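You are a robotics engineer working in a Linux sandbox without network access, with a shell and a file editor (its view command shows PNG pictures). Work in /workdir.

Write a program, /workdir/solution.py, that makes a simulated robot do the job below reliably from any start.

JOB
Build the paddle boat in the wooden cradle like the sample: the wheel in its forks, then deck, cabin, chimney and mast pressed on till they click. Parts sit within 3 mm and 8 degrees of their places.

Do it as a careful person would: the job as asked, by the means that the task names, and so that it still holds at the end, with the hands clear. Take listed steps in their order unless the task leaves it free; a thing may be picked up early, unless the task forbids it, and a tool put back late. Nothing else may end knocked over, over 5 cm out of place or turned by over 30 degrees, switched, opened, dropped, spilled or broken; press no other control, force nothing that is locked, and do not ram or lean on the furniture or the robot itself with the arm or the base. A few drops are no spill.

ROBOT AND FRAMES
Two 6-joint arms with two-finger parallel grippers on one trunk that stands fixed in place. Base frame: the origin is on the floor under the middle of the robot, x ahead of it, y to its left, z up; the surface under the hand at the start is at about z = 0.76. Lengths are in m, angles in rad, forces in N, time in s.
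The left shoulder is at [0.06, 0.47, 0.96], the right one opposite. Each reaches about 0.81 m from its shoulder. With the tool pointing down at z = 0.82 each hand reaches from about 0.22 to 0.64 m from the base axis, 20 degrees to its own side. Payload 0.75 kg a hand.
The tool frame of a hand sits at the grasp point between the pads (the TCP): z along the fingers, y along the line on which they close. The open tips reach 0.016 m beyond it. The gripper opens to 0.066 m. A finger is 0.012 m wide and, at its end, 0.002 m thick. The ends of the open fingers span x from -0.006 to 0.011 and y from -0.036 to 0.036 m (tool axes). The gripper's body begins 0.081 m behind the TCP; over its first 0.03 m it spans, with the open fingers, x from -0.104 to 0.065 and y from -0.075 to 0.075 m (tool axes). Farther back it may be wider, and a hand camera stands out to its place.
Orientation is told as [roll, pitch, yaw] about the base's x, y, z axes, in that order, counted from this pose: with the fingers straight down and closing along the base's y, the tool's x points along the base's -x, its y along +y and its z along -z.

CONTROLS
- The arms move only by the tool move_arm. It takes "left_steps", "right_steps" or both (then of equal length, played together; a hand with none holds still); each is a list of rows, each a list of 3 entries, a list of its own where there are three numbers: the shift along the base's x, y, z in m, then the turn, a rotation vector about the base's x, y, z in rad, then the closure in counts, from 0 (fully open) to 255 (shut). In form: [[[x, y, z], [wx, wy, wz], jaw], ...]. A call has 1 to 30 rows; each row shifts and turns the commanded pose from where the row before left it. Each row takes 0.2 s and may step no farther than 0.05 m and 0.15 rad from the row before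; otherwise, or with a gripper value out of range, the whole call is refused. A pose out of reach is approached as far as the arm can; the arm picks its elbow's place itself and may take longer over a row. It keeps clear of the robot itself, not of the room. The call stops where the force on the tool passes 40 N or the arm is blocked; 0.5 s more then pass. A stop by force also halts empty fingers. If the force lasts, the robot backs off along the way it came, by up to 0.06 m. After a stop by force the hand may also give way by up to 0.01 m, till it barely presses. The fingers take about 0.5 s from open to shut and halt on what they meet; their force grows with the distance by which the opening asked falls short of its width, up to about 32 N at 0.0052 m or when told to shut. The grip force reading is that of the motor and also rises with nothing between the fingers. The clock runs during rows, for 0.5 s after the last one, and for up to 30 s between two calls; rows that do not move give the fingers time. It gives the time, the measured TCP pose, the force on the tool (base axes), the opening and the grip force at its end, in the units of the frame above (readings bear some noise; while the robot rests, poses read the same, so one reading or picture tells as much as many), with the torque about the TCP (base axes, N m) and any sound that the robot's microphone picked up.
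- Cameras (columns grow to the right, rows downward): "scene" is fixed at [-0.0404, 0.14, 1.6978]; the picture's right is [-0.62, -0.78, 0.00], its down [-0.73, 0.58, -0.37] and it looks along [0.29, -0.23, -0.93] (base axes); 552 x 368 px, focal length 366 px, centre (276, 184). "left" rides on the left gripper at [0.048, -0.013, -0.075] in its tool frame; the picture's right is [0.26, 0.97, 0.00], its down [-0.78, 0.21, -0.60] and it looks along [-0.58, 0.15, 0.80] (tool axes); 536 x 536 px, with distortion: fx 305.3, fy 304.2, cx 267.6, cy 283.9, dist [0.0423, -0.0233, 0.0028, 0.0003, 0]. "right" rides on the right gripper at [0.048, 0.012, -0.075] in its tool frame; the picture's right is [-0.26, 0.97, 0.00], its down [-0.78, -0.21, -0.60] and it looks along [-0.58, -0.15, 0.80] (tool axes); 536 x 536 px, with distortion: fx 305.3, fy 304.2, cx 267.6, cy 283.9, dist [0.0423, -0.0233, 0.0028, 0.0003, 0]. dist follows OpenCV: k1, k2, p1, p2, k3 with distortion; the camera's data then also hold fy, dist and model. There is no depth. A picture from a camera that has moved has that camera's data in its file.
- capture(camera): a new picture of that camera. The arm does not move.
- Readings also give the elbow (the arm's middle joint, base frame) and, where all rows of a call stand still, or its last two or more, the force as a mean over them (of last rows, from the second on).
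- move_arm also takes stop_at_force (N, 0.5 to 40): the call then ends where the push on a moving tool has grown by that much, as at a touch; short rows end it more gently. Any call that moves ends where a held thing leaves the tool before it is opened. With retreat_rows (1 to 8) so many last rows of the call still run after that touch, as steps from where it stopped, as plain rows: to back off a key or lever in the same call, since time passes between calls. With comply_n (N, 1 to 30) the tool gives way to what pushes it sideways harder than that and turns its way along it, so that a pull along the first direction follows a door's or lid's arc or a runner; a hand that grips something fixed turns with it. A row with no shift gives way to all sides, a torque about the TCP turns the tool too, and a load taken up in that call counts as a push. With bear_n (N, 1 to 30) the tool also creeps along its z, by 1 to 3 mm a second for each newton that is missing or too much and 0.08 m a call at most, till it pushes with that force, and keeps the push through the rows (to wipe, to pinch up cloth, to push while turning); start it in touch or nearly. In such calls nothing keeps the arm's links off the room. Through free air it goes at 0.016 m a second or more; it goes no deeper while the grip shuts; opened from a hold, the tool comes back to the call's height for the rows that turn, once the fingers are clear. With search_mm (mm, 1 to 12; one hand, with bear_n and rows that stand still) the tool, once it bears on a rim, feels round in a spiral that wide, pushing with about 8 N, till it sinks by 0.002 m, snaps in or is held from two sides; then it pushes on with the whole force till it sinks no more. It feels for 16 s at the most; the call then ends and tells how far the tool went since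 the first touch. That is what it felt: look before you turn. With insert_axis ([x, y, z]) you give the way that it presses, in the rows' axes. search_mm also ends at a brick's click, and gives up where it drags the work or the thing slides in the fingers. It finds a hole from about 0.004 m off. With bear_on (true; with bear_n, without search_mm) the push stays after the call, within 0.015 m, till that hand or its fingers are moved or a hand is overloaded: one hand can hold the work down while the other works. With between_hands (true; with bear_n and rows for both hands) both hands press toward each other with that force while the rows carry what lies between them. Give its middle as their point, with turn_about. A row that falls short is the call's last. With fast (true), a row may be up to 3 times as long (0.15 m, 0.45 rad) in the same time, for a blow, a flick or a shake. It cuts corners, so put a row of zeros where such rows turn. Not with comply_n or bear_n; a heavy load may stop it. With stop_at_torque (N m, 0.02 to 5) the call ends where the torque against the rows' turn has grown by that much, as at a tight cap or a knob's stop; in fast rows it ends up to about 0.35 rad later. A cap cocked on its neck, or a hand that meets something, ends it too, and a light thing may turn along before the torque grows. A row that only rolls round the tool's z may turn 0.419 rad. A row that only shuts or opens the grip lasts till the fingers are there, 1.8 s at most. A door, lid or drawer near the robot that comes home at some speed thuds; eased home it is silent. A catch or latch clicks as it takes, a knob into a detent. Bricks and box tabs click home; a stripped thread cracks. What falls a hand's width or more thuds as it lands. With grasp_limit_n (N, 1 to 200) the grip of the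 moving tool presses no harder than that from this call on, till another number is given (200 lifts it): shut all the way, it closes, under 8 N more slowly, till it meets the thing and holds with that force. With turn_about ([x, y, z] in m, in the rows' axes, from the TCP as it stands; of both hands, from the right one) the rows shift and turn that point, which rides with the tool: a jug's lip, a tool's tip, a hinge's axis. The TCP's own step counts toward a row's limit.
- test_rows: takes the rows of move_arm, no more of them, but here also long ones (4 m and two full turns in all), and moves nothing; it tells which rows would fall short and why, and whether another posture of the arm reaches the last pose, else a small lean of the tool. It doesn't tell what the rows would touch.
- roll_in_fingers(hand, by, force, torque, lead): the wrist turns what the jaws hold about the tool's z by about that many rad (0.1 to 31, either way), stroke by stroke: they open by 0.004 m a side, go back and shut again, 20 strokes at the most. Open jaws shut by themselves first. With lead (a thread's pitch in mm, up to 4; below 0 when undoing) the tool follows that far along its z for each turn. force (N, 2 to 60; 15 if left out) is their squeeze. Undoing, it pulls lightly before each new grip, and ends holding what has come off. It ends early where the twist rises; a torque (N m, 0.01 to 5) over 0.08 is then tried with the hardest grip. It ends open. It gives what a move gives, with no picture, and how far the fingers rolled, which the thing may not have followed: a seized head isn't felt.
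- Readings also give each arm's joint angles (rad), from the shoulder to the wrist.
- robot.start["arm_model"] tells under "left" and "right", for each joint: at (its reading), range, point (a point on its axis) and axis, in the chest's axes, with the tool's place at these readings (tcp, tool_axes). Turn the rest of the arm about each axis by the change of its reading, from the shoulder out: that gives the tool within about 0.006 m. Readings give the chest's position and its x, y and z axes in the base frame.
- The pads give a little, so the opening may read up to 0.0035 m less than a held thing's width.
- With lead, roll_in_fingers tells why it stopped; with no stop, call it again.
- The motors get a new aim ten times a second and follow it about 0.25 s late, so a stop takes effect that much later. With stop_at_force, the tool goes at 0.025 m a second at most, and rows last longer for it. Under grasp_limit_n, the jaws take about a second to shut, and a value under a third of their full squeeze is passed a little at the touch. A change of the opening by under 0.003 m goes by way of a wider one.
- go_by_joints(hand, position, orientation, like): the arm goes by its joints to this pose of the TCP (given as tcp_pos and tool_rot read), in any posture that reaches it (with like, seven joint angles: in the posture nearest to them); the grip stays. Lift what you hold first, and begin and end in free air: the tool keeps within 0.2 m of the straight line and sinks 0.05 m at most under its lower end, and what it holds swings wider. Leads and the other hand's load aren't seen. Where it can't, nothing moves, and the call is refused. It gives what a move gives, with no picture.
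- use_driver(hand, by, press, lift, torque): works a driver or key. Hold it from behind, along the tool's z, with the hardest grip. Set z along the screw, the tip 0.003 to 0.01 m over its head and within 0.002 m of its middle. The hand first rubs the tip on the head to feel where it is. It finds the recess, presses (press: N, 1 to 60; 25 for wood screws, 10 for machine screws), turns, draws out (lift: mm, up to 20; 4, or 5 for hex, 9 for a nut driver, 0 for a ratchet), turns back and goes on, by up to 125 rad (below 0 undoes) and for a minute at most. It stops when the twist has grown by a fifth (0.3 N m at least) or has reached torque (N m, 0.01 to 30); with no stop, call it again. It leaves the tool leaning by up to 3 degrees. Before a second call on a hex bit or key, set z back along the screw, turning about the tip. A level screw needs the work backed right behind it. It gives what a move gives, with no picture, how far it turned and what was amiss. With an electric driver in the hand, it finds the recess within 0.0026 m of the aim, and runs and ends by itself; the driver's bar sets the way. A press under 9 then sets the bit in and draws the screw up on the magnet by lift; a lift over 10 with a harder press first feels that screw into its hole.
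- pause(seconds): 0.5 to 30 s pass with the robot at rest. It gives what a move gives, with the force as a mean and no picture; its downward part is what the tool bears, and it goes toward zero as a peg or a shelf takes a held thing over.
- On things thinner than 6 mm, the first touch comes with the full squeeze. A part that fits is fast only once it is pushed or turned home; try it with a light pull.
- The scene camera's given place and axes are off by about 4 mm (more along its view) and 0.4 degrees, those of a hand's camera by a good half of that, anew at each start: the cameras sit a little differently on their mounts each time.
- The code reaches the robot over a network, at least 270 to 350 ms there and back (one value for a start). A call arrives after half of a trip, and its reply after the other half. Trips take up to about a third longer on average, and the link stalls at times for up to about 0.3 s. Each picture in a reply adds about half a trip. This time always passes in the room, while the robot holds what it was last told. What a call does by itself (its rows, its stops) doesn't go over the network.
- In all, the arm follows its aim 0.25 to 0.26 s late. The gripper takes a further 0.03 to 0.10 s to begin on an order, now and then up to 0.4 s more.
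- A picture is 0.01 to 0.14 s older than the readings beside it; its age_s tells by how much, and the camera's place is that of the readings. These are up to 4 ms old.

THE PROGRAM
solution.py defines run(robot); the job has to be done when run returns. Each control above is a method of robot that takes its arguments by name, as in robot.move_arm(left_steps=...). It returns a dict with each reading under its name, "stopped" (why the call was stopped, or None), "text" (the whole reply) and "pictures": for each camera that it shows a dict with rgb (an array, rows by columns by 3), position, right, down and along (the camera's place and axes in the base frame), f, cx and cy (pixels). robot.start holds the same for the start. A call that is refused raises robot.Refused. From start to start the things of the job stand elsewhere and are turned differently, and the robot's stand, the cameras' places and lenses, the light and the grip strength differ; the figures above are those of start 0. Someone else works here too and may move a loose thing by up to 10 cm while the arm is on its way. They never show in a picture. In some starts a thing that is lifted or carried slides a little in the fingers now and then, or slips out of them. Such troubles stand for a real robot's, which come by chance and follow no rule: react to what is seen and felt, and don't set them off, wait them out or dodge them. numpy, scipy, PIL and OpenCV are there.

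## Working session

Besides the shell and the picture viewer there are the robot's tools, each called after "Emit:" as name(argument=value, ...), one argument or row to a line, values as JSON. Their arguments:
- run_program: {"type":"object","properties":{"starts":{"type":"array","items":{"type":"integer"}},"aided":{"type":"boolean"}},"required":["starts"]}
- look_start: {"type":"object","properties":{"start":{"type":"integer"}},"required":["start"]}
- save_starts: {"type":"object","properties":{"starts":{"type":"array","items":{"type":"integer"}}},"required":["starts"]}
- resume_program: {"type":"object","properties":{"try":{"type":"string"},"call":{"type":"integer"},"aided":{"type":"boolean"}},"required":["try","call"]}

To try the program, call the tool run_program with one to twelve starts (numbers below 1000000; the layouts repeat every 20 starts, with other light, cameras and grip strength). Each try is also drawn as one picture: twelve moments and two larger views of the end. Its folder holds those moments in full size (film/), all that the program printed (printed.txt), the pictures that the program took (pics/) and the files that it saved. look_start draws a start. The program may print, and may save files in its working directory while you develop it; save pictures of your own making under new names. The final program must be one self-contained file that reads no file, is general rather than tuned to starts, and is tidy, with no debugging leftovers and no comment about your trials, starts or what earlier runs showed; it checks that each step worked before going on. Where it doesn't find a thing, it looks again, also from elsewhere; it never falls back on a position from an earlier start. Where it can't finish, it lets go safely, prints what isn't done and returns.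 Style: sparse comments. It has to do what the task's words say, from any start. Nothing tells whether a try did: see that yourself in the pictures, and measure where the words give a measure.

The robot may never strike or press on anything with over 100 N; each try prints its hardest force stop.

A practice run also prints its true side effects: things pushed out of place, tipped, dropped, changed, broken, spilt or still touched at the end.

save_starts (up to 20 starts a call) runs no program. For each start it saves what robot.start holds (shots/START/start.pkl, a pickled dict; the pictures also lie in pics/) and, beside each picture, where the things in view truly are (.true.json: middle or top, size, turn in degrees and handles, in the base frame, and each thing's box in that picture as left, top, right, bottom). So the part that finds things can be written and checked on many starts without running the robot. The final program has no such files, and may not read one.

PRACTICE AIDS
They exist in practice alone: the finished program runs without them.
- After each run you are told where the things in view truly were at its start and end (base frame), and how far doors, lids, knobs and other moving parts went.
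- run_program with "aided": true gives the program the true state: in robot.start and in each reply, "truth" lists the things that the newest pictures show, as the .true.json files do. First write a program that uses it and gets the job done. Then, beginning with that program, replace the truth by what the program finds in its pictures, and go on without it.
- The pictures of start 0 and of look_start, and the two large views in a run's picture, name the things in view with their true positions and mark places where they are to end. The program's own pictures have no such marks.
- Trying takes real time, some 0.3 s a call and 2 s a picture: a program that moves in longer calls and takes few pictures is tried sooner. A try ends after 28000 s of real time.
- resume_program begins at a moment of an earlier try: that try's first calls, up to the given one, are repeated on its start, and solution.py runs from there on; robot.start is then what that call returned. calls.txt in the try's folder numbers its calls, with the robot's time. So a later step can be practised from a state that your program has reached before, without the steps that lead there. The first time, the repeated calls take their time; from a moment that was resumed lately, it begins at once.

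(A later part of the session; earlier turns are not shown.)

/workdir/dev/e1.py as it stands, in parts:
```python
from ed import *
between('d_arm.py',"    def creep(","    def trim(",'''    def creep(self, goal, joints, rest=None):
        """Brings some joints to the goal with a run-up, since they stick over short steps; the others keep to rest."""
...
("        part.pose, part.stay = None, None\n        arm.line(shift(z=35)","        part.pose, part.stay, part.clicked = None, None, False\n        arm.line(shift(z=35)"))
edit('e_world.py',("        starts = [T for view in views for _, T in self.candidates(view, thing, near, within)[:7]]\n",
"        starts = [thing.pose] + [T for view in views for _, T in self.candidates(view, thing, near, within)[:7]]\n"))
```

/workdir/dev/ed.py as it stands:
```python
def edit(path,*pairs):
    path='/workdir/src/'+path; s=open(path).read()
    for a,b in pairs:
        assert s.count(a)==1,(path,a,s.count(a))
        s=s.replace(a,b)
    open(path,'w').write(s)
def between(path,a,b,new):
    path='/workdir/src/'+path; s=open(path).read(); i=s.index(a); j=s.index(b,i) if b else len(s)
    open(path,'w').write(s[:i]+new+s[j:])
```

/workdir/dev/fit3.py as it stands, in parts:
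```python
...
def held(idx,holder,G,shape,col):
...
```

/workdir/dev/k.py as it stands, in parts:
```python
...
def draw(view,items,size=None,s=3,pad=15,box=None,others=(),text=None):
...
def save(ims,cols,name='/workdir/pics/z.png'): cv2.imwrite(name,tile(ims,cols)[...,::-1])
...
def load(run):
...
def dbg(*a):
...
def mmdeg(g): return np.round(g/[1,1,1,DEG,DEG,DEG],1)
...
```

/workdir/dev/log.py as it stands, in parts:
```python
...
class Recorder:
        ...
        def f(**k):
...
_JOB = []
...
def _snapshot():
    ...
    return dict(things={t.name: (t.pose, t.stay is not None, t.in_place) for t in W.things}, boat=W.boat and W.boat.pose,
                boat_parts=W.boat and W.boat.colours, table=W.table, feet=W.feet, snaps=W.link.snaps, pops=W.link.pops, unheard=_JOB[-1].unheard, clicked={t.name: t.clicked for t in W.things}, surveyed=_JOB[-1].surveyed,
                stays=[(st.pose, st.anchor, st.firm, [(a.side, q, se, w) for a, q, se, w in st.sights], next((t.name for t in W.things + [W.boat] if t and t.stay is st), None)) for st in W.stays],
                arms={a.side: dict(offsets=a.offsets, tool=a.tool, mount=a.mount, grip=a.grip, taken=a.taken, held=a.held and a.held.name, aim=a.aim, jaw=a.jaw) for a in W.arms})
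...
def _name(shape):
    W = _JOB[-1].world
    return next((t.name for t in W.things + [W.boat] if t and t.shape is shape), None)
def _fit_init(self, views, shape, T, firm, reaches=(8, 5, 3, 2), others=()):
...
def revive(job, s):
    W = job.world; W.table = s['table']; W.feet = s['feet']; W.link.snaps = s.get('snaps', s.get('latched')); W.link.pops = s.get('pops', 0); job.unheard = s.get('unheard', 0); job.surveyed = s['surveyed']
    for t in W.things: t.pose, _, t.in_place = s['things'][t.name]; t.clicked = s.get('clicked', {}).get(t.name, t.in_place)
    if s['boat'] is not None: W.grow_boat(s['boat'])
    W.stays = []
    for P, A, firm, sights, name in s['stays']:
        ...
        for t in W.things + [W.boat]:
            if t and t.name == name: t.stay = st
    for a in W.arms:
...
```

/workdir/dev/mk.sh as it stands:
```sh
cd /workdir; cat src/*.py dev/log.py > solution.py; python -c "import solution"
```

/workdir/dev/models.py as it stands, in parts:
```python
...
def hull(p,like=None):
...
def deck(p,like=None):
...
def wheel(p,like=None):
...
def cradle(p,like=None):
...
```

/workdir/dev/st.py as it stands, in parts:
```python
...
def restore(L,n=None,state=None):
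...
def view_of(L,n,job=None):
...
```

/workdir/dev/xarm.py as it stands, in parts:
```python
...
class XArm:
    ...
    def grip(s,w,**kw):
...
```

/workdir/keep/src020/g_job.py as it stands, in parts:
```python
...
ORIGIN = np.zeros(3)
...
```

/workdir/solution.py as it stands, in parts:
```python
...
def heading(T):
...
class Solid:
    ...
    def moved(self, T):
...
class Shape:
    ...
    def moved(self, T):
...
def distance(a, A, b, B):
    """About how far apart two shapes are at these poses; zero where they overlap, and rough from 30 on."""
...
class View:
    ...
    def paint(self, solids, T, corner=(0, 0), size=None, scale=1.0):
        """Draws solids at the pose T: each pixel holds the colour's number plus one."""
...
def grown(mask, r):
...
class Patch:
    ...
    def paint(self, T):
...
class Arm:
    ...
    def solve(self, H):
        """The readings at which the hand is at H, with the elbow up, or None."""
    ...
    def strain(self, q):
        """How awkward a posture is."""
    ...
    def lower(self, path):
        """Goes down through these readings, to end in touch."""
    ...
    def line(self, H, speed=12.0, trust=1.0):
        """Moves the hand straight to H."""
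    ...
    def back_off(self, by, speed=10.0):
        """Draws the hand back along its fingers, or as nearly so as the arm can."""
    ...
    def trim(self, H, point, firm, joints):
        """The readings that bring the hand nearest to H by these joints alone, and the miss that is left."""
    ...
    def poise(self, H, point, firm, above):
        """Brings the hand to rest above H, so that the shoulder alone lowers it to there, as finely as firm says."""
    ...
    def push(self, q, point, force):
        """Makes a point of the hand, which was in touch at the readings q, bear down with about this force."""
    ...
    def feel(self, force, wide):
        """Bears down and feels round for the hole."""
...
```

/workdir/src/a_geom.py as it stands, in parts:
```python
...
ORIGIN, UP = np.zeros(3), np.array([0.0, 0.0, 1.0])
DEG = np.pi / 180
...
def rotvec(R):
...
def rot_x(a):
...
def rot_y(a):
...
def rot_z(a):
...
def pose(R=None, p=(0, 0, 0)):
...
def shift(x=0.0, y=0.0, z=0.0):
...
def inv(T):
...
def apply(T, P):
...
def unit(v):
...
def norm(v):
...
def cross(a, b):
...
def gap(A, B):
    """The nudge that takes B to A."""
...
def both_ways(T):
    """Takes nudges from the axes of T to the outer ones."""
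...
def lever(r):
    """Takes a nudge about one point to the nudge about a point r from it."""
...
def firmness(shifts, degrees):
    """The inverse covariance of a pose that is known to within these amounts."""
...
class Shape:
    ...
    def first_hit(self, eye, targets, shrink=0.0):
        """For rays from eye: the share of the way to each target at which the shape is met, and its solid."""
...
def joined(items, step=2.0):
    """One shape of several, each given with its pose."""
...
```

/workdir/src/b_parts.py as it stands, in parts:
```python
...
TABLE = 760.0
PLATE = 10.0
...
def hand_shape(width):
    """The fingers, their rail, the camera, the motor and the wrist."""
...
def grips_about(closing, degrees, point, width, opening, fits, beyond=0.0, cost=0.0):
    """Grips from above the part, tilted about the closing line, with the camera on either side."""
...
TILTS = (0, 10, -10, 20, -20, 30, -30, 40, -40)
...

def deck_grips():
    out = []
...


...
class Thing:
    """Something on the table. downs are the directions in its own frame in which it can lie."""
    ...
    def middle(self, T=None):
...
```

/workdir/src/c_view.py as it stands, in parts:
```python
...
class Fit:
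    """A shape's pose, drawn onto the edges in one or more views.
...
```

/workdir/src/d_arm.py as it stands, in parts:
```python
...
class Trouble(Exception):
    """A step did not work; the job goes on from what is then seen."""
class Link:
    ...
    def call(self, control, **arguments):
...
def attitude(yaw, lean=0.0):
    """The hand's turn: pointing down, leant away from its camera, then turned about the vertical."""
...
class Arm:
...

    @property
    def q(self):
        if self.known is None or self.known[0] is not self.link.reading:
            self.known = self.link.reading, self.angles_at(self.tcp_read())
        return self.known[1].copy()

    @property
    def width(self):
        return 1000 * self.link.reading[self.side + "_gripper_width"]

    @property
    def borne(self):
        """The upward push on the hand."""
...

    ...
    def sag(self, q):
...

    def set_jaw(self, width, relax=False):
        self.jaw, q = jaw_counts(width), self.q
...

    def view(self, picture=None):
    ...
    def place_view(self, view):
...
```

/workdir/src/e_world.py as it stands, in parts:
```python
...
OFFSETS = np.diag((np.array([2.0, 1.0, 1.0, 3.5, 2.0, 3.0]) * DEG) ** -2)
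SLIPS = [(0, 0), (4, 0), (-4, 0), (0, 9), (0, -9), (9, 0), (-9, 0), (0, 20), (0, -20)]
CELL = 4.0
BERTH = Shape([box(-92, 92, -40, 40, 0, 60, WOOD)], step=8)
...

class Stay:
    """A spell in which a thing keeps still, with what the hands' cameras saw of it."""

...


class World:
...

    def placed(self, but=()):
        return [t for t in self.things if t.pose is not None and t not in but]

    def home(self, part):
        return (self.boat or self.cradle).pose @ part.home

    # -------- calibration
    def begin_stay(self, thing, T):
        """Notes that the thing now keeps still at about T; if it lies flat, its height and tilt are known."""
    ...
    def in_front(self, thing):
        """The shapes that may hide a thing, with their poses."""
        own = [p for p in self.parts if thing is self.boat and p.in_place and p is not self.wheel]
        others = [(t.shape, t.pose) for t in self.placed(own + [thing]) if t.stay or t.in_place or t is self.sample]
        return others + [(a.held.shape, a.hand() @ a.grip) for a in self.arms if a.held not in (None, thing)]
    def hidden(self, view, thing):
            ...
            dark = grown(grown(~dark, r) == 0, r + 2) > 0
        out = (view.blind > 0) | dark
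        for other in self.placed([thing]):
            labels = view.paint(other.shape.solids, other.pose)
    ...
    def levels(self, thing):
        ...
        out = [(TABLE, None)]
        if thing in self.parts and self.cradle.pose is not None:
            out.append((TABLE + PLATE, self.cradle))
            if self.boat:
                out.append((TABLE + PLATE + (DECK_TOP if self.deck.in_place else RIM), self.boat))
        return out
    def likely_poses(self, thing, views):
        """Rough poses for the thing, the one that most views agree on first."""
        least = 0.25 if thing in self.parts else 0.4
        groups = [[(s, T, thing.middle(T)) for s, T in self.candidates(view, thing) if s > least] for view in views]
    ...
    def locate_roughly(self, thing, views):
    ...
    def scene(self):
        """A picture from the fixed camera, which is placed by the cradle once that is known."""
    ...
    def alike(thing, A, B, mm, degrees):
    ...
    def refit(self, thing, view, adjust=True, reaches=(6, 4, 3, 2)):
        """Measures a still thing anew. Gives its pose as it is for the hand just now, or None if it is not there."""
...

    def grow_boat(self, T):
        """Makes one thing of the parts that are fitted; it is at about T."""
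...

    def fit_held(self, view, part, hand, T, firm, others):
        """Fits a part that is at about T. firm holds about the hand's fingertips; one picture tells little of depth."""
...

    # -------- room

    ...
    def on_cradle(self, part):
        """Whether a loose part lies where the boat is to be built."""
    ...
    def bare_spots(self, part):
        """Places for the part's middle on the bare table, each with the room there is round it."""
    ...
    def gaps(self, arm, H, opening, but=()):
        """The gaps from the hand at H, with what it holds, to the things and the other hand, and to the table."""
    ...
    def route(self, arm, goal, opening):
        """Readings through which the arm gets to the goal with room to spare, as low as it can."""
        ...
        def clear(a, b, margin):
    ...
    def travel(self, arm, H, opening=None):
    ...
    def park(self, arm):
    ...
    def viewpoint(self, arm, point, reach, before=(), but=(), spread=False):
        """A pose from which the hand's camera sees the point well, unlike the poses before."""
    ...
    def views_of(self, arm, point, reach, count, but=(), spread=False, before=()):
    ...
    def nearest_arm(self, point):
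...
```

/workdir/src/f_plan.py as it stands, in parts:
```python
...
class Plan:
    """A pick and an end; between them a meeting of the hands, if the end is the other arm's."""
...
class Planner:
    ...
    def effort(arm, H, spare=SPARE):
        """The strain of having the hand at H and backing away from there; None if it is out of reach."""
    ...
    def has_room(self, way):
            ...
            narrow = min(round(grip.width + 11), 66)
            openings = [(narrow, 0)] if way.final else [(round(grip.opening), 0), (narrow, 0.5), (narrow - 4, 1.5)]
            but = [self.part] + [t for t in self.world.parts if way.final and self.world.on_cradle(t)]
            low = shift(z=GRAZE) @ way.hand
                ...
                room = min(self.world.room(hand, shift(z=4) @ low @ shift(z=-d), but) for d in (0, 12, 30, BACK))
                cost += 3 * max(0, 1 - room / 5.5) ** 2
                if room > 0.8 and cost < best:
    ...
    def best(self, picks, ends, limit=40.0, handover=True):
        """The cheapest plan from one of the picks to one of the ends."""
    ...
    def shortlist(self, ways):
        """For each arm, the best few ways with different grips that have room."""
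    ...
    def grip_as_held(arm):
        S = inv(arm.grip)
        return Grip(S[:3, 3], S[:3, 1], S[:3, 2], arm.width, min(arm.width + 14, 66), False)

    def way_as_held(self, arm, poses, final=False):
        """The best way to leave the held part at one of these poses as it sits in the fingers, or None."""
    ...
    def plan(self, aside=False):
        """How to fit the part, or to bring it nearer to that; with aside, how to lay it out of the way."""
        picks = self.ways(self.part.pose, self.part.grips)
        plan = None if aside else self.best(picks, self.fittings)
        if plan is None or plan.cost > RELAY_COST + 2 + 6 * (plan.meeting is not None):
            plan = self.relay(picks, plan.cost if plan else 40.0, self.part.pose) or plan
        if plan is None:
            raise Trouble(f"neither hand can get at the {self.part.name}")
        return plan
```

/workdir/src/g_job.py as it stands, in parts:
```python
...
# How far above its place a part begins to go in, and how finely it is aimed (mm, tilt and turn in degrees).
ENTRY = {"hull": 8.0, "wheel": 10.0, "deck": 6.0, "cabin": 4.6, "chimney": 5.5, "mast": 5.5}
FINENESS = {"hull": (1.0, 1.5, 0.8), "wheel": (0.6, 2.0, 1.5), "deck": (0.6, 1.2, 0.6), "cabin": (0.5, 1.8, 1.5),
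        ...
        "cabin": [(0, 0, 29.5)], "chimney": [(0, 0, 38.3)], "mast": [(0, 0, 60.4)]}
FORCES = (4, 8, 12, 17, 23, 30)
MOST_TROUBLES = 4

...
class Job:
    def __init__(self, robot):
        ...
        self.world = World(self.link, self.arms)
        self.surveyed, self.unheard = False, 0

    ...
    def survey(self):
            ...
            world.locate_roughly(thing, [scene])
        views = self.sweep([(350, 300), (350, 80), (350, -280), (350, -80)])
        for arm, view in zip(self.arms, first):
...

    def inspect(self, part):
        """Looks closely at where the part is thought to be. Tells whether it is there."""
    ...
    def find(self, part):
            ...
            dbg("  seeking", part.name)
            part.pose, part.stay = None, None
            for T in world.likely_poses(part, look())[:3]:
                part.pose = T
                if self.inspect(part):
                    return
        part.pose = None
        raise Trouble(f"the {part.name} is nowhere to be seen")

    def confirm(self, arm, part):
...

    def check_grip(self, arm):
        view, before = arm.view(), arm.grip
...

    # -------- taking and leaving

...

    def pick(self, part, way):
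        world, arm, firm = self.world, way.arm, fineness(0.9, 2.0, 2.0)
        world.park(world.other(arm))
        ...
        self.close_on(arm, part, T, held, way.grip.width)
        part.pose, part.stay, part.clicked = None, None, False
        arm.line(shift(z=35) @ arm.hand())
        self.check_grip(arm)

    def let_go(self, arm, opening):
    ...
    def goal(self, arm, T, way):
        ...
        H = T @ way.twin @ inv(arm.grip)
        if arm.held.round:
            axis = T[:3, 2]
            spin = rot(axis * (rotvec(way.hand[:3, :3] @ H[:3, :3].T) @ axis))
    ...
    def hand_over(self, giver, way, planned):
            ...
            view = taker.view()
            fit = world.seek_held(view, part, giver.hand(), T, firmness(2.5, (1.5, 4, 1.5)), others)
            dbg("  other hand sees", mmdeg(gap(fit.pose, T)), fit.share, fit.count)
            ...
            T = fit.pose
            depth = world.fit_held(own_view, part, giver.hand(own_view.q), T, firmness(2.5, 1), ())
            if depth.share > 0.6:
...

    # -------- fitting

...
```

View /workdir/pics/z.png

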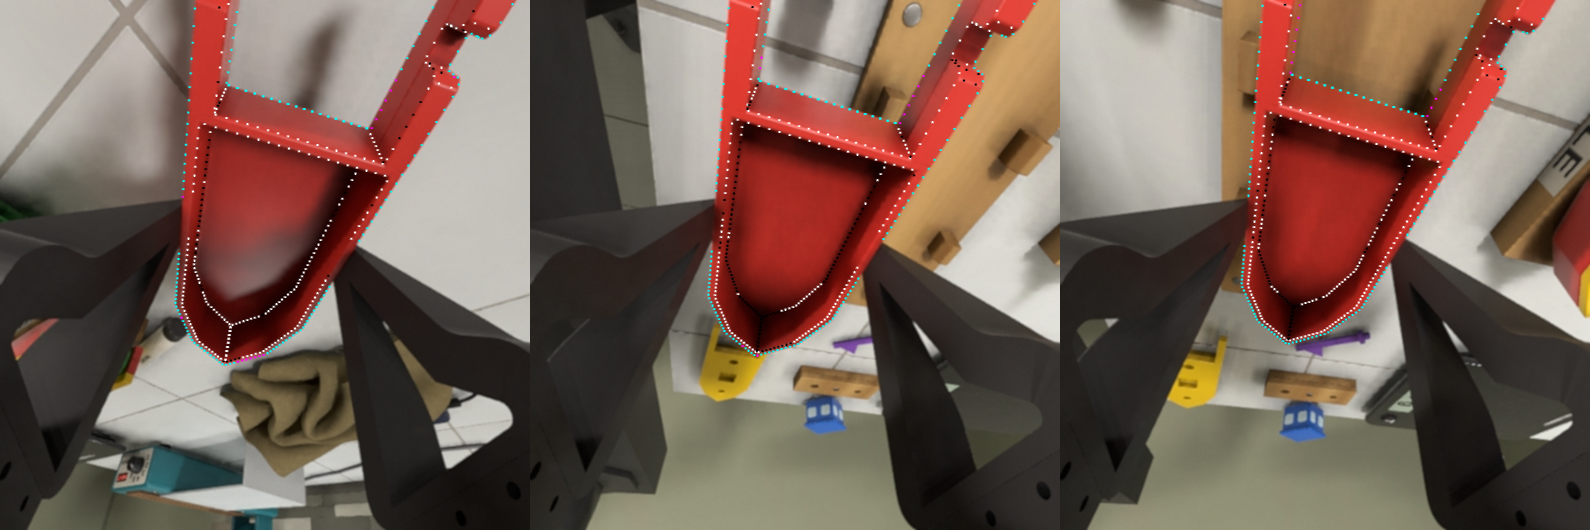

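```bash
cd /workdir/dev; python - <<'E'
from ed import *
between('e_world.py','    def fit_held(','    # -------- room','''    def fit_held(self, views, part, hand, T, firm, others, start=None):
        """Fits a part that is at about T; firm holds about the hand's fingertips."""
        to_part = lever(T[:3, 3] - hand[:3, 3]) @ both_ways(hand)
        spread = to_part @ np.linalg.inv(firm) @ to_part.T
        spread[3:, 3:] += (part is self.mast) * (12 * DEG) ** 2 * np.outer(T[:3, 2], T[:3, 2])
        return Fit(views, part.shape, T, np.linalg.inv(spread), (16, 11, 7, 5, 3, 2), others)

    def seek_held(self, views, part, hand, T, firm, others):
        """The best fit of a part that may have slid or turned in the hand."""
        down = sliding_way(hand)
        starts = [hand @ pose(rot_y(degrees * DEG), mm * down + aside * cross(Y, down)) @ inv(hand) @ T
                  for mm, aside, degrees in SLIPS]
        if part is self.mast:
            starts[1:1] = [T @ pose(rot_z(degrees * DEG)) for degrees in (18, -18, 40, -40)]
        fits = []
        for S in starts:
            fits.append(self.fit_held(views, part, hand, S, firm, others))
            if fits[-1].share > 0.86 and (part is not self.mast or len(fits) > 4):
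                break
        # Of fits that are about as good, the one with the least slip is the likeliest.
        return max(fits, key=lambda f: f.merit - 0.006 * f.expected * norm(part.middle(f.pose) - part.middle(T)))

    def measure_grip(self, arm, views):
        """Finds how the part sits in the fingers; the first view is the hand's own. Tells whether it is there."""
        part, hand = arm.held, arm.hand(views[0].q)
        down = np.r_[sliding_way(hand), 0, 0, 0]
        spread = np.linalg.inv(firmness((0.8, 0.6, 0.8) if len(views) == 1 else 2.5, (2, 3, 2)))
        firm = np.linalg.inv(spread + 2.5 ** 2 * np.outer(down, down))
        fit = self.seek_held(views, part, hand, hand @ arm.taken, firm, self.in_front(part))
        if fit.share < 0.55 or fit.count < 14:
            return False
        arm.grip = inv(hand) @ fit.pose
        if len(views) > 1 or not self.alike(part, arm.grip, arm.taken, 2.5, 6):
            dbg("  slid" if len(views) == 1 else "  watched", mmdeg(gap(arm.grip, arm.taken)), fit.share)
            arm.taken = arm.grip
        return True

''')
edit('e_world.py',("self.fit_held(self, views" if 0 else "firm, others, start=None):","firm, others):"),
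("SLIPS = [(0, 0), (4, 0), (-4, 0), (0, 9), (0, -9), (9, 0), (-9, 0), (0, 20), (0, -20)]",
"""# How a part may have slipped in the fingers: down and aside in mm, and turned in degrees.
SLIPS = [(0, 0, 0), (5, 0, 0), (0, 0, 9), (0, 0, -9), (11, 0, 0), (-6, 0, 0), (0, 4, 0), (0, -4, 0), (6, 0, 9),
         (6, 0, -9), (0, 0, 20), (0, 0, -20)]"""),
('''class Stay:''','''def sliding_way(hand):
    """The way in which a part slides out between the fingers, in the hand's axes."""
    return unit(hand[2, :3] * (-1, 0, -1))


class Stay:'''))
E
cat > t13.py <<'E'
"""python t13.py RUNS parts [pics]: measure_grip again on the logged pictures; shows the change from the grip as taken"""
from st import *
for run in sys.argv[1].split(','):
  L=load(run); ims=[]; last=None; row=[]
  ns=sorted({f['views'][0][0] for f in fits(L) if f['caller']=='fit_held' and (f['name'] in sys.argv[2].split(',') or sys.argv[2]=='all')})
  if len(sys.argv)>3: ns=eval('list('+sys.argv[3]+')')
  for n in ns:
    job=restore(L,n); W=job.world; v=view_of(L,n,job); arm=v.arm
    if not arm.held: last=None; continue
    if last and last[0]==arm.held.name and last[3]==n-1 and last[4]==arm.side: arm.grip,arm.taken=last[1:3]
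    else: first=arm.taken; print(f'\n{run[-6:]} {n} {arm.held.name[:3]}',end=' ')
    ok=W.measure_grip(arm,[v]); f=Fit([v],arm.held.shape,arm.hand(v.q)@arm.grip,firmness(.01,.01),(2,),W.in_front(arm.held))
    last=(arm.held.name,arm.grip,arm.taken,n,arm.side)
    D=arm.grip@inv(first)
    print('(%.1f %.1f %.0f|%.0f)'%(D[0,3],D[2,3],rotvec(D)[1]/DEG,100*f.share) if ok else 'LOST',end=' ',flush=True)
    ims.append(draw(v,[(arm.held.shape,f.pose)],380))
save(ims[:10],5)
E
time python t13.py 031_start5,031_start6,031_start1 all
```

```text
start5 19 mas (-3.4 -1.1 1|93) (-3.5 -0.9 2|92) 
start5 25 hul (-0.3 1.9 1|90) (0.5 5.9 2|96) (1.7 11.2 3|93) (1.5 11.3 2|92) (-0.0 10.9 -5|89) (-0.2 11.2 -5|94) (-0.1 11.0 -5|93) (-0.1 11.0 -5|92) (-1.1 10.9 -10|95) (-1.2 11.2 -11|97) (-1.1 10.8 -10|92) (-1.1 10.8 -10|95) (-1.1 10.8 -10|94) (-2.0 10.5 -16|90) (-2.0 10.7 -16|96) (-2.0 10.6 -16|91) (-2.0 10.7 -16|93) (-3.0 9.8 -21|89) 
start5 47 hul (-1.2 -0.4 -0|93) (-1.1 -0.4 -0|91) (-1.0 -0.4 -0|92) (-1.0 -0.4 0|90) 
start5 57 whe (-0.3 -1.0 -1|93) (1.7 -2.0 -7|89) (-0.3 -1.4 -0|88) 
start5 70 dec (-0.4 -0.2 -0|90) (-0.4 -0.0 -0|93) (-0.4 -0.2 -0|93) (-0.4 -0.2 0|88) 
start5 80 cab (-0.1 0.1 0|94) (0.0 -0.1 0|88) (0.0 -0.1 0|95) 
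start5 89 chi (-0.0 0.3 -0|89) (-0.1 0.6 0|74) 
start5 95 chi (-0.3 -0.3 1|94) (-0.9 1.2 0|90) (-2.0 3.7 2|87) (0.1 -1.1 1|65) 
start5 107 mas (-0.2 -0.7 1|97) (-0.6 -0.3 -0|90) 
start5 111 mas (-0.1 2.0 -1|86) (-0.6 0.6 0|91) (1.6 -3.4 -2|90) 
start6 19 mas (-0.1 -2.7 1|95) (-0.1 -2.8 2|96) 
start6 25 hul (-0.5 -0.2 -0|88) (-0.3 -0.3 0|93) (-0.3 -0.3 0|91) (-0.3 -0.3 0|93) (-0.3 -0.3 0|92) 
start6 36 whe (-0.7 -0.8 -2|89) (-0.6 -1.0 -2|85) (-0.6 -0.9 -2|82) 
start6 48 dec (-0.7 -0.2 0|90) (-0.6 -0.2 -0|98) (-0.7 -0.4 -0|98) (-0.6 -0.3 -0|98) 
start6 58 cab (-0.4 -0.1 -0|95) (-0.2 -0.2 -0|96) (-0.3 -0.3 -0|95) 
start6 67 chi (0.1 -0.7 -1|78) (-0.2 -0.1 -0|79) (-0.2 0.2 0|91) 
start6 76 mas (-1.1 -1.6 2|98) (-0.8 -1.8 3|99) 
start6 80 mas (0.5 0.5 -1|92) (-0.3 -3.1 2|89) (-0.4 -1.8 2|90) (0.6 -10.4 -3|79) (1.1 -11.4 -4|77) (0.3 -10.0 -4|78) (1.3 -12.0 -4|82) 
start6 98 mas (-0.3 -0.8 -1|98) (-0.5 -0.6 -1|93) 
start6 102 mas (0.2 0.5 3|89) (-0.4 3.0 0|88) 
start6 108 mas (0.1 -1.9 1|90) (1.1 -4.0 3|83) 
start6 112 mas (0.5 -1.1 -1|94) (2.8 -4.4 -3|94) (2.8 -4.9 -3|94) 
start1 19 mas (0.1 -1.6 -0|97) (0.1 -1.5 -0|97) 
start1 25 hul (-0.5 -0.3 -0|93) (-0.5 -0.3 0|92) (-0.5 -0.3 0|92) (-0.5 -0.4 0|92) 
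start1 35 whe (-0.1 -0.6 -1|87) (-1.3 -0.5 5|92) (-0.0 -0.8 -0|88) (0.1 -1.0 0|86) (0.1 -0.9 0|87) (-1.1 -0.9 6|86) 
start1 47 dec (-1.0 0.2 -0|94) (-0.7 -0.4 0|94) (-0.8 -0.3 -0|94) (-0.7 -0.5 0|90) (-0.7 -0.4 0|93) (-0.7 -0.4 -0|90) (-0.7 -0.4 0|88) 
start1 61 cab (0.5 -0.7 0|95) (0.5 -0.2 1|98) (0.4 -0.1 1|91) 
start1 70 chi (-0.2 0.6 1|82) 
start1 75 chi (-0.0 0.4 0|92) (-0.1 0.1 -1|91) (0.4 -0.1 1|81) (0.5 -0.3 1|92) (0.6 -0.6 1|88) 
start1 88 mas (0.1 -1.5 0|92) (0.2 -1.9 0|90) 
start1 92 mas (0.2 0.4 -0|94) (2.6 -4.0 -3|93) (2.9 -4.2 -3|89) (2.9 -4.6 -3|94) (3.2 -5.3 -5|92) (3.2 -5.0 -3|90) (3.2 -5.2 -5|94) 
real	1m1.914s
user	0m58.577s
sys	0m3.471s
```

```bash
cd /workdir/dev; python - <<'E'
from ed import *
# ---- world
edit('e_world.py',
('''    def placed(self, but=()):
        return [t for t in self.things if t.pose is not None and t not in but]

    def home(self, part):
        return (self.boat or self.cradle).pose @ part.home
''','''    @property
    def adrift(self):
        """Whether the boat is out of its place; it is then one loose part."""
        return self.boat is not None and not self.boat.in_place

    def placed(self, but=()):
        things = [t for t in self.things if not t.in_place] + [self.boat] if self.adrift else self.things
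        return [t for t in things if t.pose is not None and t not in but]

    def home(self, part):
        return (self.cradle if part.name == "hull" else self.boat or self.cradle).pose @ part.home
'''),
('''        if thing in self.parts and self.cradle.pose is not None:
            out.append((TABLE + PLATE, self.cradle))
            if self.boat:
''','''        if thing.grips and self.cradle.pose is not None:
            out.append((TABLE + PLATE, self.cradle))
            if self.boat and not self.adrift:
'''),
('''        out = (view.blind > 0) | dark
        for other in self.placed([thing]):''','''        out = (view.blind > 0) | dark
        for other in self.placed([thing]):'''),
("least = 0.25 if thing in self.parts else 0.4","least = 0.25 if thing.grips else 0.4"),
('''        spread = np.linalg.inv(firmness((0.8, 0.6, 0.8) if len(views) == 1 else 2.5, (2, 3, 2)))
        firm = np.linalg.inv(spread + 2.5 ** 2 * np.outer(down, down))
''','''        spread = np.linalg.inv(firmness((0.8, 0.6, 0.8) if len(views) == 1 else 2.5, (2, 3, 2)))
        firm = np.linalg.inv(spread + 2.5 ** 2 * np.outer(down, down))
        if len(views) == 1 and part in (self.chimney, self.mast):
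            firm += depth_kept(views[0], hand)
'''),
('''class Stay:''','''def depth_kept(view, hand):
    """A firmness along the line of sight, where one picture tells little about a thin part."""
    ray = np.r_[unit(apply(inv(hand), view.pose[:3, 3])), 0, 0, 0]
    return np.outer(ray, ray) / 0.5 ** 2


class Stay:'''),
('''CELL = 4.0''','''# How the boat may ride on the cradle's posts: its roll and pitch in degrees.
LISTS = [(0, 0), (7, 0), (-7, 0), (0, 7), (0, -7), (16, 0), (-16, 0)]
SEATED = firmness((0.8, 0.8, 0.3), (0.4, 0.3, 0.6))
CELL = 4.0'''))
between('e_world.py','    def grow_boat(','    def fit_held(','''    def trued(self, view):
        """The view, placed so that it shows the cradle just where that is known to be."""
        T = self.refit(self.cradle, view.arm.place_view(view))
        if T is not None:
            view.pose = self.cradle.pose @ inv(T) @ view.pose
        return view

    def base(self, view):
        """The pose of the boat, or of the empty cradle, as the view shows it; None if too little of it is seen."""
        T = self.refit(self.cradle, view)
        return self.refit(self.boat, view) if self.boat and self.boat.in_place else T

    def grow_boat(self, T):
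        """Makes one thing of the parts that are fitted; it is at about T."""
        firm = [p for p in self.parts if p.in_place and p is not self.wheel]
        self.boat = Thing("hull", joined([(p.shape, p.home) for p in firm]), [p.colours[0] for p in firm],
                          home=np.eye(4), grips=boat_grips())
        self.boat.in_place = True
        self.settle_boat(T)

    def settle_boat(self, T=None):
        """Notes that the boat was touched and now keeps still."""
        self.boat.pose = self.boat.pose if T is None else T
        self.boat.stay = Stay(self.boat.pose, SEATED)
        self.stays.append(self.boat.stay)
        self.move_with_boat()

    def move_with_boat(self):
        for part in self.parts:
            if part.in_place and not self.adrift:
                part.pose, part.stay = self.boat.pose @ part.home, None

    def check_seat(self, views):
        """Measures how the boat sits in the cradle, in trued views."""
        boat, seat, others = self.boat, self.cradle.pose, self.in_front(self.boat)
        fit = Fit(views, boat.shape, seat, SEATED, (5, 3, 2), others)
        if fit.share < 0.8:
            starts = [seat @ pose(rot_x(a * DEG) @ rot_y(b * DEG), (-b, 0, abs(a + b) / 2)) for a, b in LISTS]
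            loose = max((Fit(views, boat.shape, T, firmness(4, 5), (12, 8, 5, 3, 2), others) for T in starts),
                        key=lambda f: f.merit)
            fit = loose if loose.merit > fit.merit + 0.2 * fit.expected else fit
        dbg("  seat", mmdeg(gap(inv(seat) @ fit.pose, np.eye(4))), fit.share, fit.count)
        self.settle_boat(fit.pose)
        if fit.expected > 40 and (fit.share < 0.5 or not self.alike(boat, fit.pose, seat, 2.8, 3)):
            boat.in_place, boat.stay = False, None
            raise Trouble("the boat does not sit in the cradle")

''')
edit('e_world.py',("others = [(t.shape, t.pose) for t in self.placed(own + [thing]) if t.stay or t.in_place or t is self.sample]",
 "others = [(t.shape, t.pose) for t in self.placed(own + [thing]) if t.stay or t.in_place or t is self.sample]"))
edit('b_parts.py',('''def deck_grips():''','''def boat_grips():
    return [g for x in (0, -20, 20) for g in grips_about(Y, TILTS[:7], (x, 0, 17), 53.1, 66, True, cost=abs(x) / 30)]


def deck_grips():'''))
# ---- planner
edit('f_plan.py',
('''            openings = [(narrow, 0)] if way.final else [(round(grip.opening), 0), (narrow, 0.5), (narrow - 4, 1.5)]
''','''            openings = [(round(grip.opening), 0), (narrow, 0.7), (narrow - 4, 2 + 2 * way.final)]
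'''),
("min(arm.width + 14, 66), False)","min(arm.width + 22, 66), False)"),
('''        """How to fit the part, or to bring it nearer to that; with aside, how to lay it out of the way."""''',
'''        """How to fit the part, or to bring it nearer to that; with aside, how to lay it out of the way.

        Where no end is found, the plan is a pick alone; where no hand can grip the part, there is none.
        """'''),
('''        if plan is None:
            raise Trouble(f"neither hand can get at the {self.part.name}")
        return plan
''','''        pick = None if plan else min(self.shortlist(picks), key=lambda way: way.cost, default=None)
        return Plan(pick.cost, pick, None) if pick else plan

    def drag(self):
        """The arm, the pose of its shut fingertips on the part and the step by which to draw it into the open."""
        world, part, found = self.world, self.part, []
        spine = apply(part.pose, (0, 0, part.shape.middle[2]))
        back = inv(part.pose)
        down = part.shape.first_hit(apply(back, spine + 100 * UP), apply(back, [spine]))[0][0]
        top = spine + 100 * (1 - min(down, 1)) * UP
        spots = [np.array([x, y, top[2]]) for x, y, spare in world.bare_spots(part) if spare > 8]
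        for spot in sorted(spots, key=lambda p: norm(p - top))[:25]:
            step = unit(spot - top) * np.clip(norm(spot - top), 25, 50)
            room = min(world.room(part.shape, shift(*(s * step + 4 * UP)) @ part.pose, [part]) for s in (0.3, 0.6, 1))
            cost = 4 * max(0, 1 - room / 6) + min(norm(spot - arm.shoulder) for arm in world.arms) / 150
            found.append((cost + norm(spot - top) / 40, step))
        hands = [pose(attitude(turn * DEG, lean * DEG), top) for lean in (0, 20, -20) for turn in range(0, 360, 30)]
        for _, step in sorted(found, key=lambda t: t[0])[:6]:
            for H, arm in itertools.product(hands, world.arms):
                poses = [shift(*v) @ H for v in (ORIGIN, step / 2, step, 30 * UP)]
                if all(self.effort(arm, T) is not None and world.room(hand_shape(0), T, [part]) > 2 for T in poses):
                    return arm, H, step
        raise Trouble(f"neither hand can get at the {part.name}")
'''))
edit('d_arm.py',('''    def set_jaw(self''','''    def wipe(self, step, force):
        """Moves by the step while bearing down."""
        rows = [[(s * step / 1000).tolist(), [0, 0, 0], self.jaw] for s in [0] * 3 + [1 / 8] * 8]
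        self.link.call("move_arm", **{self.side + "_steps": rows}, bear_n=force)
        self.aim = self.q + self.sag(self.q)

    def set_jaw(self'''))
E
grep -n "grow_boat\|self.base\|world.boat" ../src/g_job.py | wc -l
```

```text
12
```

```bash
cd /workdir/dev; python - <<'E'
from ed import *
edit('e_world.py',('''            boat.in_place, boat.stay = False, None
            raise''','''            boat.in_place, boat.stay = False, None
            if not self.deck.in_place:
                self.boat, self.hull.in_place, self.wheel.in_place = None, False, False
            raise'''))
edit('f_plan.py',("cost += 3 * max(0, 1 - room / 5.5) ** 2","cost += 6 * max(0, 1 - room / 7.5) ** 2 if way.final else 3 * max(0, 1 - room / 5.5) ** 2"))
edit('g_job.py',
('"wheel": 10.0,','"wheel": 22.0,'),
("FORCES = (4, 8, 12, 17, 23, 30)","FORCES = (4, 8, 12, 17, 23)"),
("self.surveyed, self.unheard = False, 0","self.surveyed, self.pressed, self.skew = False, None, 0.0"),
("self.sweep([(350, 300), (350, 80), (350, -280), (350, -80)])","self.sweep(OVERVIEW)"),
("MOST_TROUBLES = 4","OVERVIEW = [(350, 300), (350, 80), (350, -280), (350, -80)]\nMOST_STEPS, MOST_TROUBLES = 80, 6"),
('''    def inspect(self, part):''','''    def take_stock(self):
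        """Looks for all the loose parts again, since they may have been moved."""
        world = self.world
        views = self.sweep(OVERVIEW) + [world.scene()]
        for part in world.parts:
            if not part.in_place:
                world.locate_roughly(part, views)

    def inspect(self, part):'''))
between('g_job.py','    def check_grip(','    # -------- taking','''    def check_grip(self, arm, views=None):
        views = views or [arm.view()]
        if not self.world.measure_grip(arm, views):
            raise Trouble(f"the {arm.held.name} is not in the fingers as it was")
        return views[0]

''')
edit('g_job.py',
('''    def pick(self, part, way):
''','''    def grasp(self, part, way):
'''),
('''        part.pose, part.stay, part.clicked = None, None, False
        arm.line(shift(z=35) @ arm.hand())
        self.check_grip(arm)
''','''        part.pose, part.stay = None, None

    def pick(self, part, way):
        self.grasp(part, way)
        part.clicked = False
        way.arm.line(shift(z=35) @ way.arm.hand())
        self.check_grip(way.arm)
'''),
("        if arm.held.round:\n            axis","        if arm.held.round or (arm.held is self.world.mast and not way.final):\n            axis"),
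("fit = world.seek_held(view, part, giver.hand(), T, firmness(2.5, (1.5, 4, 1.5)), others)",
 "firm = firmness(2.5, (1.5, 4, 1.5)) + depth_kept(view, giver.hand())\n            fit = world.seek_held([view], part, giver.hand(), T, firm, others)"),
("depth = world.fit_held(own_view, part, giver.hand(own_view.q), T, firmness(2.5, 1), ())",
 "hand = giver.hand(own_view.q)\n            depth = world.fit_held([own_view], part, hand, T, firmness(2.5, 1) + depth_kept(own_view, hand), ())"),
)
between('g_job.py','    # -------- fitting',None,'''    def come_down(self, arm, part, H, firm):
        """Sets shut fingertips on a part, at H."""
        self.world.park(self.world.other(arm))
        self.world.travel(arm, shift(z=30) @ H, 0)
        if part.in_place:
            before = part.pose
            self.world.base(arm.view())
            H = part.pose @ inv(before) @ H
        arm.poise(H, ORIGIN, firm, 10)
        arm.lower([arm.trim(shift(z=z) @ H, ORIGIN, firm, [1])[0] for z in (6, 3, 1, -1)])
        dbg("  fingertips on", part.name, np.round(gap(arm.hand(), H)[:3], 1), arm.borne)

    def drag(self, part):
        """Draws a part that cannot be gripped where it lies a little way into the open."""
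        arm, H, step = Planner(self.world, part).drag()
        self.come_down(arm, part, H, fineness(0.8, 3, 6))
        part.pose, part.stay = shift(*step) @ part.pose, None
        arm.wipe(step, 3)
        arm.line(shift(z=35) @ arm.hand(), 8)

    # -------- fitting

    def look_past(self, arm, H):
        """Measures the boat from beside the place, where a long part in the hand does not hide it."""
        world, sides = self.world, []
        for side in (62, -62):
            poses = (shift(*(z * UP + side * world.cradle.pose[:3, 1])) @ H for z in (40, 55, 70, 90))
            sides += itertools.islice((B for B in poses if arm.solve(B) is not None
                                       and world.gaps(arm, B, arm.width)[0] > 13), 1)
        for B in sorted(sides, key=lambda B: arm.strain(arm.solve(B)) + B[2, 3] / 30):
            world.travel(arm, B)
            if world.base(self.check_grip(arm)) is not None:
                return
        if sides:
            raise Trouble("the place for the part is not as it was")

    def post_watcher(self, arm):
        """Brings the other hand to where it sees the held part's place from the side, if it can get there."""
        world, other = self.world, self.world.other(arm)
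        H = world.viewpoint(other, apply(world.home(arm.held), 5 * UP), 175, [arm.hand()])
        if H is None or world.route(other, other.solve(H), 66) is None:
            dbg("  no watcher")
            return None
        world.travel(other, H, 66)
        return other

    def sight(self, arm, watcher):
        """Measures the held part in the fingers, and gives its place as the hand finds it."""
        world, part = self.world, arm.held
        side = watcher and watcher.view()
        seen = side and world.base(side)
        views = [arm.view()]
        base = world.base(views[0])
        if base is None and part.name not in ("hull", "deck"):
            raise Trouble("the boat is not where it was")
        home = world.home(part) if base is None else base @ part.home
        if seen is not None:
            side.pose = home @ inv(seen @ part.home) @ side.pose
            side.blind |= grown(side.paint(hand_shape(round(arm.width)).solids, arm.hand()), 2)
            views.append(side)
        self.check_grip(arm, views)
        return home

    def line_up(self, arm, way, watched):
        """Brings the held part to rest over its place. Gives the hand's pose at home, the point that goes in
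        and the hand that looks on."""
        world, part = self.world, arm.held
        entry, firm = ENTRY[part.name], fineness(*FINENESS[part.name])
        if part.name in ("hull", "deck"):
            self.look_past(arm, self.goal(arm, world.home(part), way))
        world.travel(arm, shift(z=entry + 16) @ self.goal(arm, world.home(part), way))
        watcher = self.post_watcher(arm) if watched else None
        for look in range(5):
            H = self.goal(arm, self.sight(arm, watcher), way)
            point = apply(arm.grip, (0, 0, -entry * (part in (world.chimney, world.mast))))
            miss = arm.trim(shift(z=entry) @ H, point, firm, [1])[1]
            dbg("  look", miss)
            if look and miss < 1.3 + 0.1 * look:
                break
            arm.poise(shift(z=entry) @ H, point, firm, 8)
        return H, point, watcher

    def insert(self, arm, H, point, watcher, may_feel):
        """Lowers the held part into its place and presses it till it clicks. Tells whether it went in."""
        world, part, link = self.world, arm.held, self.link
        entry, firm = ENTRY[part.name], fineness(*FINENESS[part.name])
        pegged = part in (world.cabin, world.chimney, world.mast)
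        snaps, pops = link.snaps, link.pops
        path = [arm.trim(shift(z=entry + z) @ H, point, firm, [1])[0] for z in (4, 1, -1.5)]
        heights = np.linspace(entry - 3, -1, 2 + int(entry / 4))
        arm.lower(path + [arm.trim(shift(z=z) @ H, point, firm, [1, 3, 4, 5])[0] for z in heights])
        touch = arm.q
        for force in FORCES:
            high = (apply(arm.hand(), point) - apply(H, point))[2]
            dbg("  down", np.round(apply(arm.hand(), point) - apply(H, point), 1), link.reading[arm.side + "_force"], force)
            if link.snaps > snaps or link.pops > pops or (part.name not in TOPS and high < 2):
                return True
            if pegged and may_feel and force > 4 and high > entry - 2.5:
                arm.feel(8, 3)
                touch, may_feel = arm.q, False
            elif force > 17 or high > 12 or (force > 8 and (high > entry - 2 or not pegged)):
                break
            else:
                arm.push(touch, point, force)
        if part.name != "hull":
            world.settle_boat()
        home = self.sight(arm, watcher)
        dbg("  seen", mmdeg(gap(arm.hand() @ arm.grip, home)))
        return world.alike(part, arm.hand() @ arm.grip, home, min(entry - 1.5, 4), 8)

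    def fit_on(self, arm):
        world, part = self.world, arm.held
        for attempt in range(5):
            way = Planner(world, part).way_as_held(arm, [world.home(part)], True)
            if way is None:
                raise Trouble(f"the {part.name} cannot be fitted as it sits in the fingers")
            lined_up = self.line_up(arm, way, attempt > 0 or part in (world.chimney, world.mast))
            snaps = self.link.snaps
            try:
                went_in = self.insert(arm, *lined_up, may_feel=attempt > 1)
            finally:
                part.clicked = self.link.snaps > snaps
            world.park(world.other(arm))
            if went_in:
                self.let_go(arm, way.opening)
                return self.check_fit(arm, part)
            arm.line(shift(z=20) @ arm.hand(), 6)
        raise Trouble(f"the {part.name} does not go in")

    def check_fit(self, arm, part):
        """Looks whether the part that was just let go sits in its place, and the boat in the cradle."""
        world, left_at = self.world, part.pose
        views = [arm.view()] + world.views_of(arm, part.middle(), 150 + part.shape.radius / 2, 1, world.parts,
                                              before=[arm.hand()])
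        views = [world.trued(view) for view in views]
        if part.name != "hull":
            part.in_place, part.stay = part.clicked, Stay(left_at, SEATED)
            world.grow_boat(world.boat.pose)
            world.check_seat(views)
        starts = ((world.home(part), firmness(1.2, (1.2, 1.2, 4))), (left_at, firmness(2, 4)))
        spins = (0, 12, -12, 25, -25, 40, -40) if part is world.mast else (0,)
        fit = max((Fit(views, part.shape, T @ pose(rot_z(a * DEG)), firm, (8, 5, 3, 2), world.in_front(part))
                   for T, firm in starts for a in spins), key=lambda f: f.merit)
        dbg(" ", part.name, "sits", mmdeg(gap(inv(world.home(part)) @ fit.pose, np.eye(4))), fit.share, "snaps", self.link.snaps, "pops", self.link.pops)
        part.pose, part.stay = fit.pose, None
        if not self.take_as_fitted(part, fit.share > 0.5):
            raise Trouble(f"the {part.name} does not sit in its place")

    def take_as_fitted(self, part, seen=True):
        """Makes a part one with the boat if it is seen in its place; it may still want a press."""
        world, home = self.world, self.world.home(part)
        lowered = shift(z=-np.clip((part.pose - home)[2, 3], 0, 2.5 * (part.name in TOPS))) @ part.pose
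        if part is world.mast:
            self.skew = heading(inv(home) @ part.pose)
            lowered = lowered @ pose(rot_z(-self.skew * part.clicked))
        fitted = part.in_place = seen and world.alike(part, lowered, home, *((5, 12) if part.clicked else (2.8, 6)))
        if fitted or part.name != "hull":
            world.grow_boat(part.pose if part.name == "hull" else world.boat.pose)
        return fitted

    def turn_mast(self):
        """Turns the mast in its hole till its flag points aft."""
        world, mast = self.world, self.world.mast
        planner, T = Planner(world, mast), mast.pose @ pose(rot_z(self.skew))
        plan = planner.best(planner.ways(T, mast.grips), planner.fittings, handover=False)
        if plan is None:
            raise Trouble("neither hand can turn the mast")
        mast.in_place = False
        world.grow_boat(world.boat.pose)
        world.begin_stay(mast, T)
        arm = plan.pick.arm
        self.grasp(mast, plan.pick)
        turn = -heading(inv(world.home(mast)) @ arm.hand() @ arm.grip)
        arm.line(arm.hand() @ arm.grip @ pose(rot_z(turn)) @ inv(arm.grip))
        self.let_go(arm, plan.end.opening)
        self.check_fit(arm, mast)

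    def thumb(self, part):
        """Presses on a part that is in its place with shut fingertips, till it clicks."""
        world, ways = self.world, []
        for top, turn, lean in itertools.product(TOPS[part.name], range(0, 360, 30), (0, 12, -12, 25, -25)):
            H = part.pose @ pose(attitude(turn * DEG, lean * DEG), top)
            room = min(world.room(hand_shape(0), shift(z=z) @ H, [part, world.hull]) for z in (0, 20))
            for arm in self.arms if room > 3 else ():
                effort = Planner.effort(arm, H)
                if effort is not None:
                    ways.append((effort + (lean / 15) ** 2 + 9 * max(0, 1 - room / 8) + abs(top[0] - 8) / 20, arm, H))
        if not ways:
            return print(f"neither hand can press on the {part.name}")
        _, arm, H = min(ways, key=lambda way: way[0])
        snaps = self.link.snaps
        self.come_down(arm, part, H, fineness(0.6 if part is world.mast else 1.2, 2.5, 5))
        touch = arm.q
        for force in FORCES[:4 if part is world.mast else None]:
            if self.link.snaps == snaps:
                arm.push(touch, ORIGIN, force)
                dbg("  thumb", force, np.round(gap(arm.hand(), H)[:3], 1), arm.borne)
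        part.clicked |= self.link.snaps > snaps
        arm.line(shift(z=35) @ arm.hand(), 8)
        world.settle_boat()

    def latch(self, thoroughly=False):
        """Presses on the fitted parts till as many clicks hold as there are parts that click."""
        link, parts = self.link, [p for p in self.world.parts[::-1] if p.in_place and p.name in TOPS]
        for _ in range(3):
            if not thoroughly and self.pressed == (len(parts), link.pops):
                return
            pops = link.pops
            for part in sorted(parts, key=lambda p: p.clicked):
                if thoroughly or link.snaps - link.pops < len(parts):
                    self.thumb(part)
            self.pressed, thoroughly = (len(parts), pops), False

    def review(self):
        """Looks the boat over; a part that is gone from it is loose again."""
        world, middle = self.world, self.world.boat.middle()
        views = [world.trued(v) for v in world.views_of(world.nearest_arm(middle), middle, 190, 2, world.parts)]
        if not views:
            return
        world.check_seat(views)
        for part in [p for p in world.parts[1:] if p.in_place and not (p is world.wheel and world.deck.in_place)]:
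            fit = Fit(views, part.shape, part.pose, firmness(1, 1.5), (4, 3, 2), world.in_front(part))
            dbg("  review", part.name, fit.share, fit.expected)
            if fit.expected > 30 and fit.share < 0.35:
                part.in_place = part.clicked = False
                world.grow_boat(world.boat.pose)
                raise Trouble(f"the {part.name} has left its place")

    # -------- the whole

    def carry_out(self, part, aside=False):
        plan = Planner(self.world, part).plan(aside)
        if plan is None:
            return self.drag(part)
        dbg(part.name, plan.pick.arm.side, plan.end and plan.end.arm.side, plan.end and plan.end.final, round(plan.cost, 1))
        self.pick(part, plan.pick)
        if plan.meeting:
            self.hand_over(plan.pick.arm, plan.end, plan.meeting)
        end = plan.end or Planner(self.world, part).way_down(plan.pick.arm)
        if end.final:
            self.fit_on(end.arm)
        else:
            self.lay_down(end.arm, end)

    def step(self):
        """Does the next thing that is to be done. Tells whether there was one."""
        world = self.world
        if not self.surveyed:
            self.survey()
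        if not world.adrift:
            self.latch()
        loose = [world.boat] * world.adrift + [part for part in world.parts if not part.in_place]
        for part in loose[1:]:
            if part.pose is not None and distance(part.shape, part.pose, BERTH, world.cradle.pose) < 15:
                if part.stay is None:
                    self.find(part)
                if world.on_cradle(part):
                    self.carry_out(part, aside=True)
                    return True
        if loose:
            self.find(loose[0])
            if not self.take_as_fitted(loose[0]):
                self.carry_out(loose[0])
        elif abs(self.skew) > 5.5 * DEG:
            self.turn_mast()
        else:
            # Sounds that come together are heard as one, so after a pop the count of clicks is not sure.
            self.latch(thoroughly=self.link.pops > 0)
            self.review()
            return False
        return True

    def put_away(self, arm):
        """Lays the held part on the table, or failing that on whatever is below it."""
        world = self.world
        try:
            world.park(world.other(arm))
            self.lay_down(arm, Planner(world, arm.held).way_down(arm), measure=False)
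        except Trouble as why:
            print(why)
            if arm.held:
                H = arm.hand()
                while min(world.gaps(arm, H, arm.width)) > 3 and arm.solve(shift(z=-2) @ H) is not None:
                    H = shift(z=-2) @ H
                arm.line(H)
                self.let_go(arm, min(arm.width + 12, 66))

    def free_hands(self):
        """Puts down what is still held, and lifts the hands clear."""
        for arm in self.arms:
            part = arm.held
            if part and arm.width < 2:
                T = arm.hand() @ arm.grip
                part.pose, arm.held = shift(z=TABLE + 15 - part.middle(T)[2]) @ T, None
            elif part and part.clicked:
                self.let_go(arm, min(arm.width + 18, 66))
            if not arm.held and arm.jaw == 255:
                arm.set_jaw(min(arm.width + 14, 66))
            if min(self.world.gaps(arm, arm.hand(), arm.width)) < 22:
                arm.back_off(40)
        for arm in self.arms:
            if arm.held:
                self.put_away(arm)

    def recover(self, troubles):
        self.free_hands()
        if self.world.boat and not self.world.adrift:
            self.review()
        if self.surveyed and troubles % 3 == 0:
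            self.take_stock()

    def build(self):
        world, troubles, tidy, done = self.world, 0, True, False
        for _ in range(MOST_STEPS):
            try:
                if not tidy:
                    self.recover(troubles)
                tidy = True
                done = not self.step()
            except Trouble as why:
                print(why)
                troubles, tidy = troubles + 1, False
            if done or troubles > MOST_TROUBLES:
                break
        try:
            self.free_hands()
            for arm in self.arms:
                world.park(arm)
        except Trouble as why:
            print(why)
        missing = [part.name for part in world.parts if not part.in_place]
        if missing:
            print("Not fitted: " + ", ".join(missing))
        elif not done:
            print("All parts are on, but the boat does not sit in the cradle as the sample shows.")
        else:
            print(f"The boat is built; {self.link.snaps - self.link.pops} of {len(TOPS)} clicks were heard to hold.")


def run(robot):
    Job(robot).build()
''')
s=open('log.py').read()
s=s.replace("unheard=_JOB[-1].unheard,","pressed=_JOB[-1].pressed, skew=_JOB[-1].skew, adrift=W.adrift,").replace("job.unheard = s.get('unheard', 0);","job.pressed = s.get('pressed'); job.skew = s.get('skew', 0.0);")
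s=s.replace("    return next((t.name for t in W.things + [W.boat] if t and t.shape is shape), None)","    return 'boat' if W.boat and W.boat.shape is shape else next((t.name for t in W.things if t.shape is shape), None)")
s=s.replace("next((t.name for t in W.things + [W.boat] if t and t.stay is st), None))","next(('boat' if t is W.boat else t.name for t in W.things + [W.boat] if t and t.stay is st), None))")
s=s.replace("if t and t.name == name: t.stay = st","if t and ('boat' if t is W.boat else t.name) == name: t.stay = st")
s=s.replace("    if s['boat'] is not None: W.grow_boat(s['boat'])\n","    if s['boat'] is not None: W.grow_boat(s['boat']); W.boat.in_place = not s.get('adrift')\n")
open('log.py','w').write(s)
E
sh mk.sh; grep -n "self.base" ../src/g_job.py; python -m pyflakes ../solution.py 2>&1 | head
```

```text
python3.13: No module named pyflakes
```

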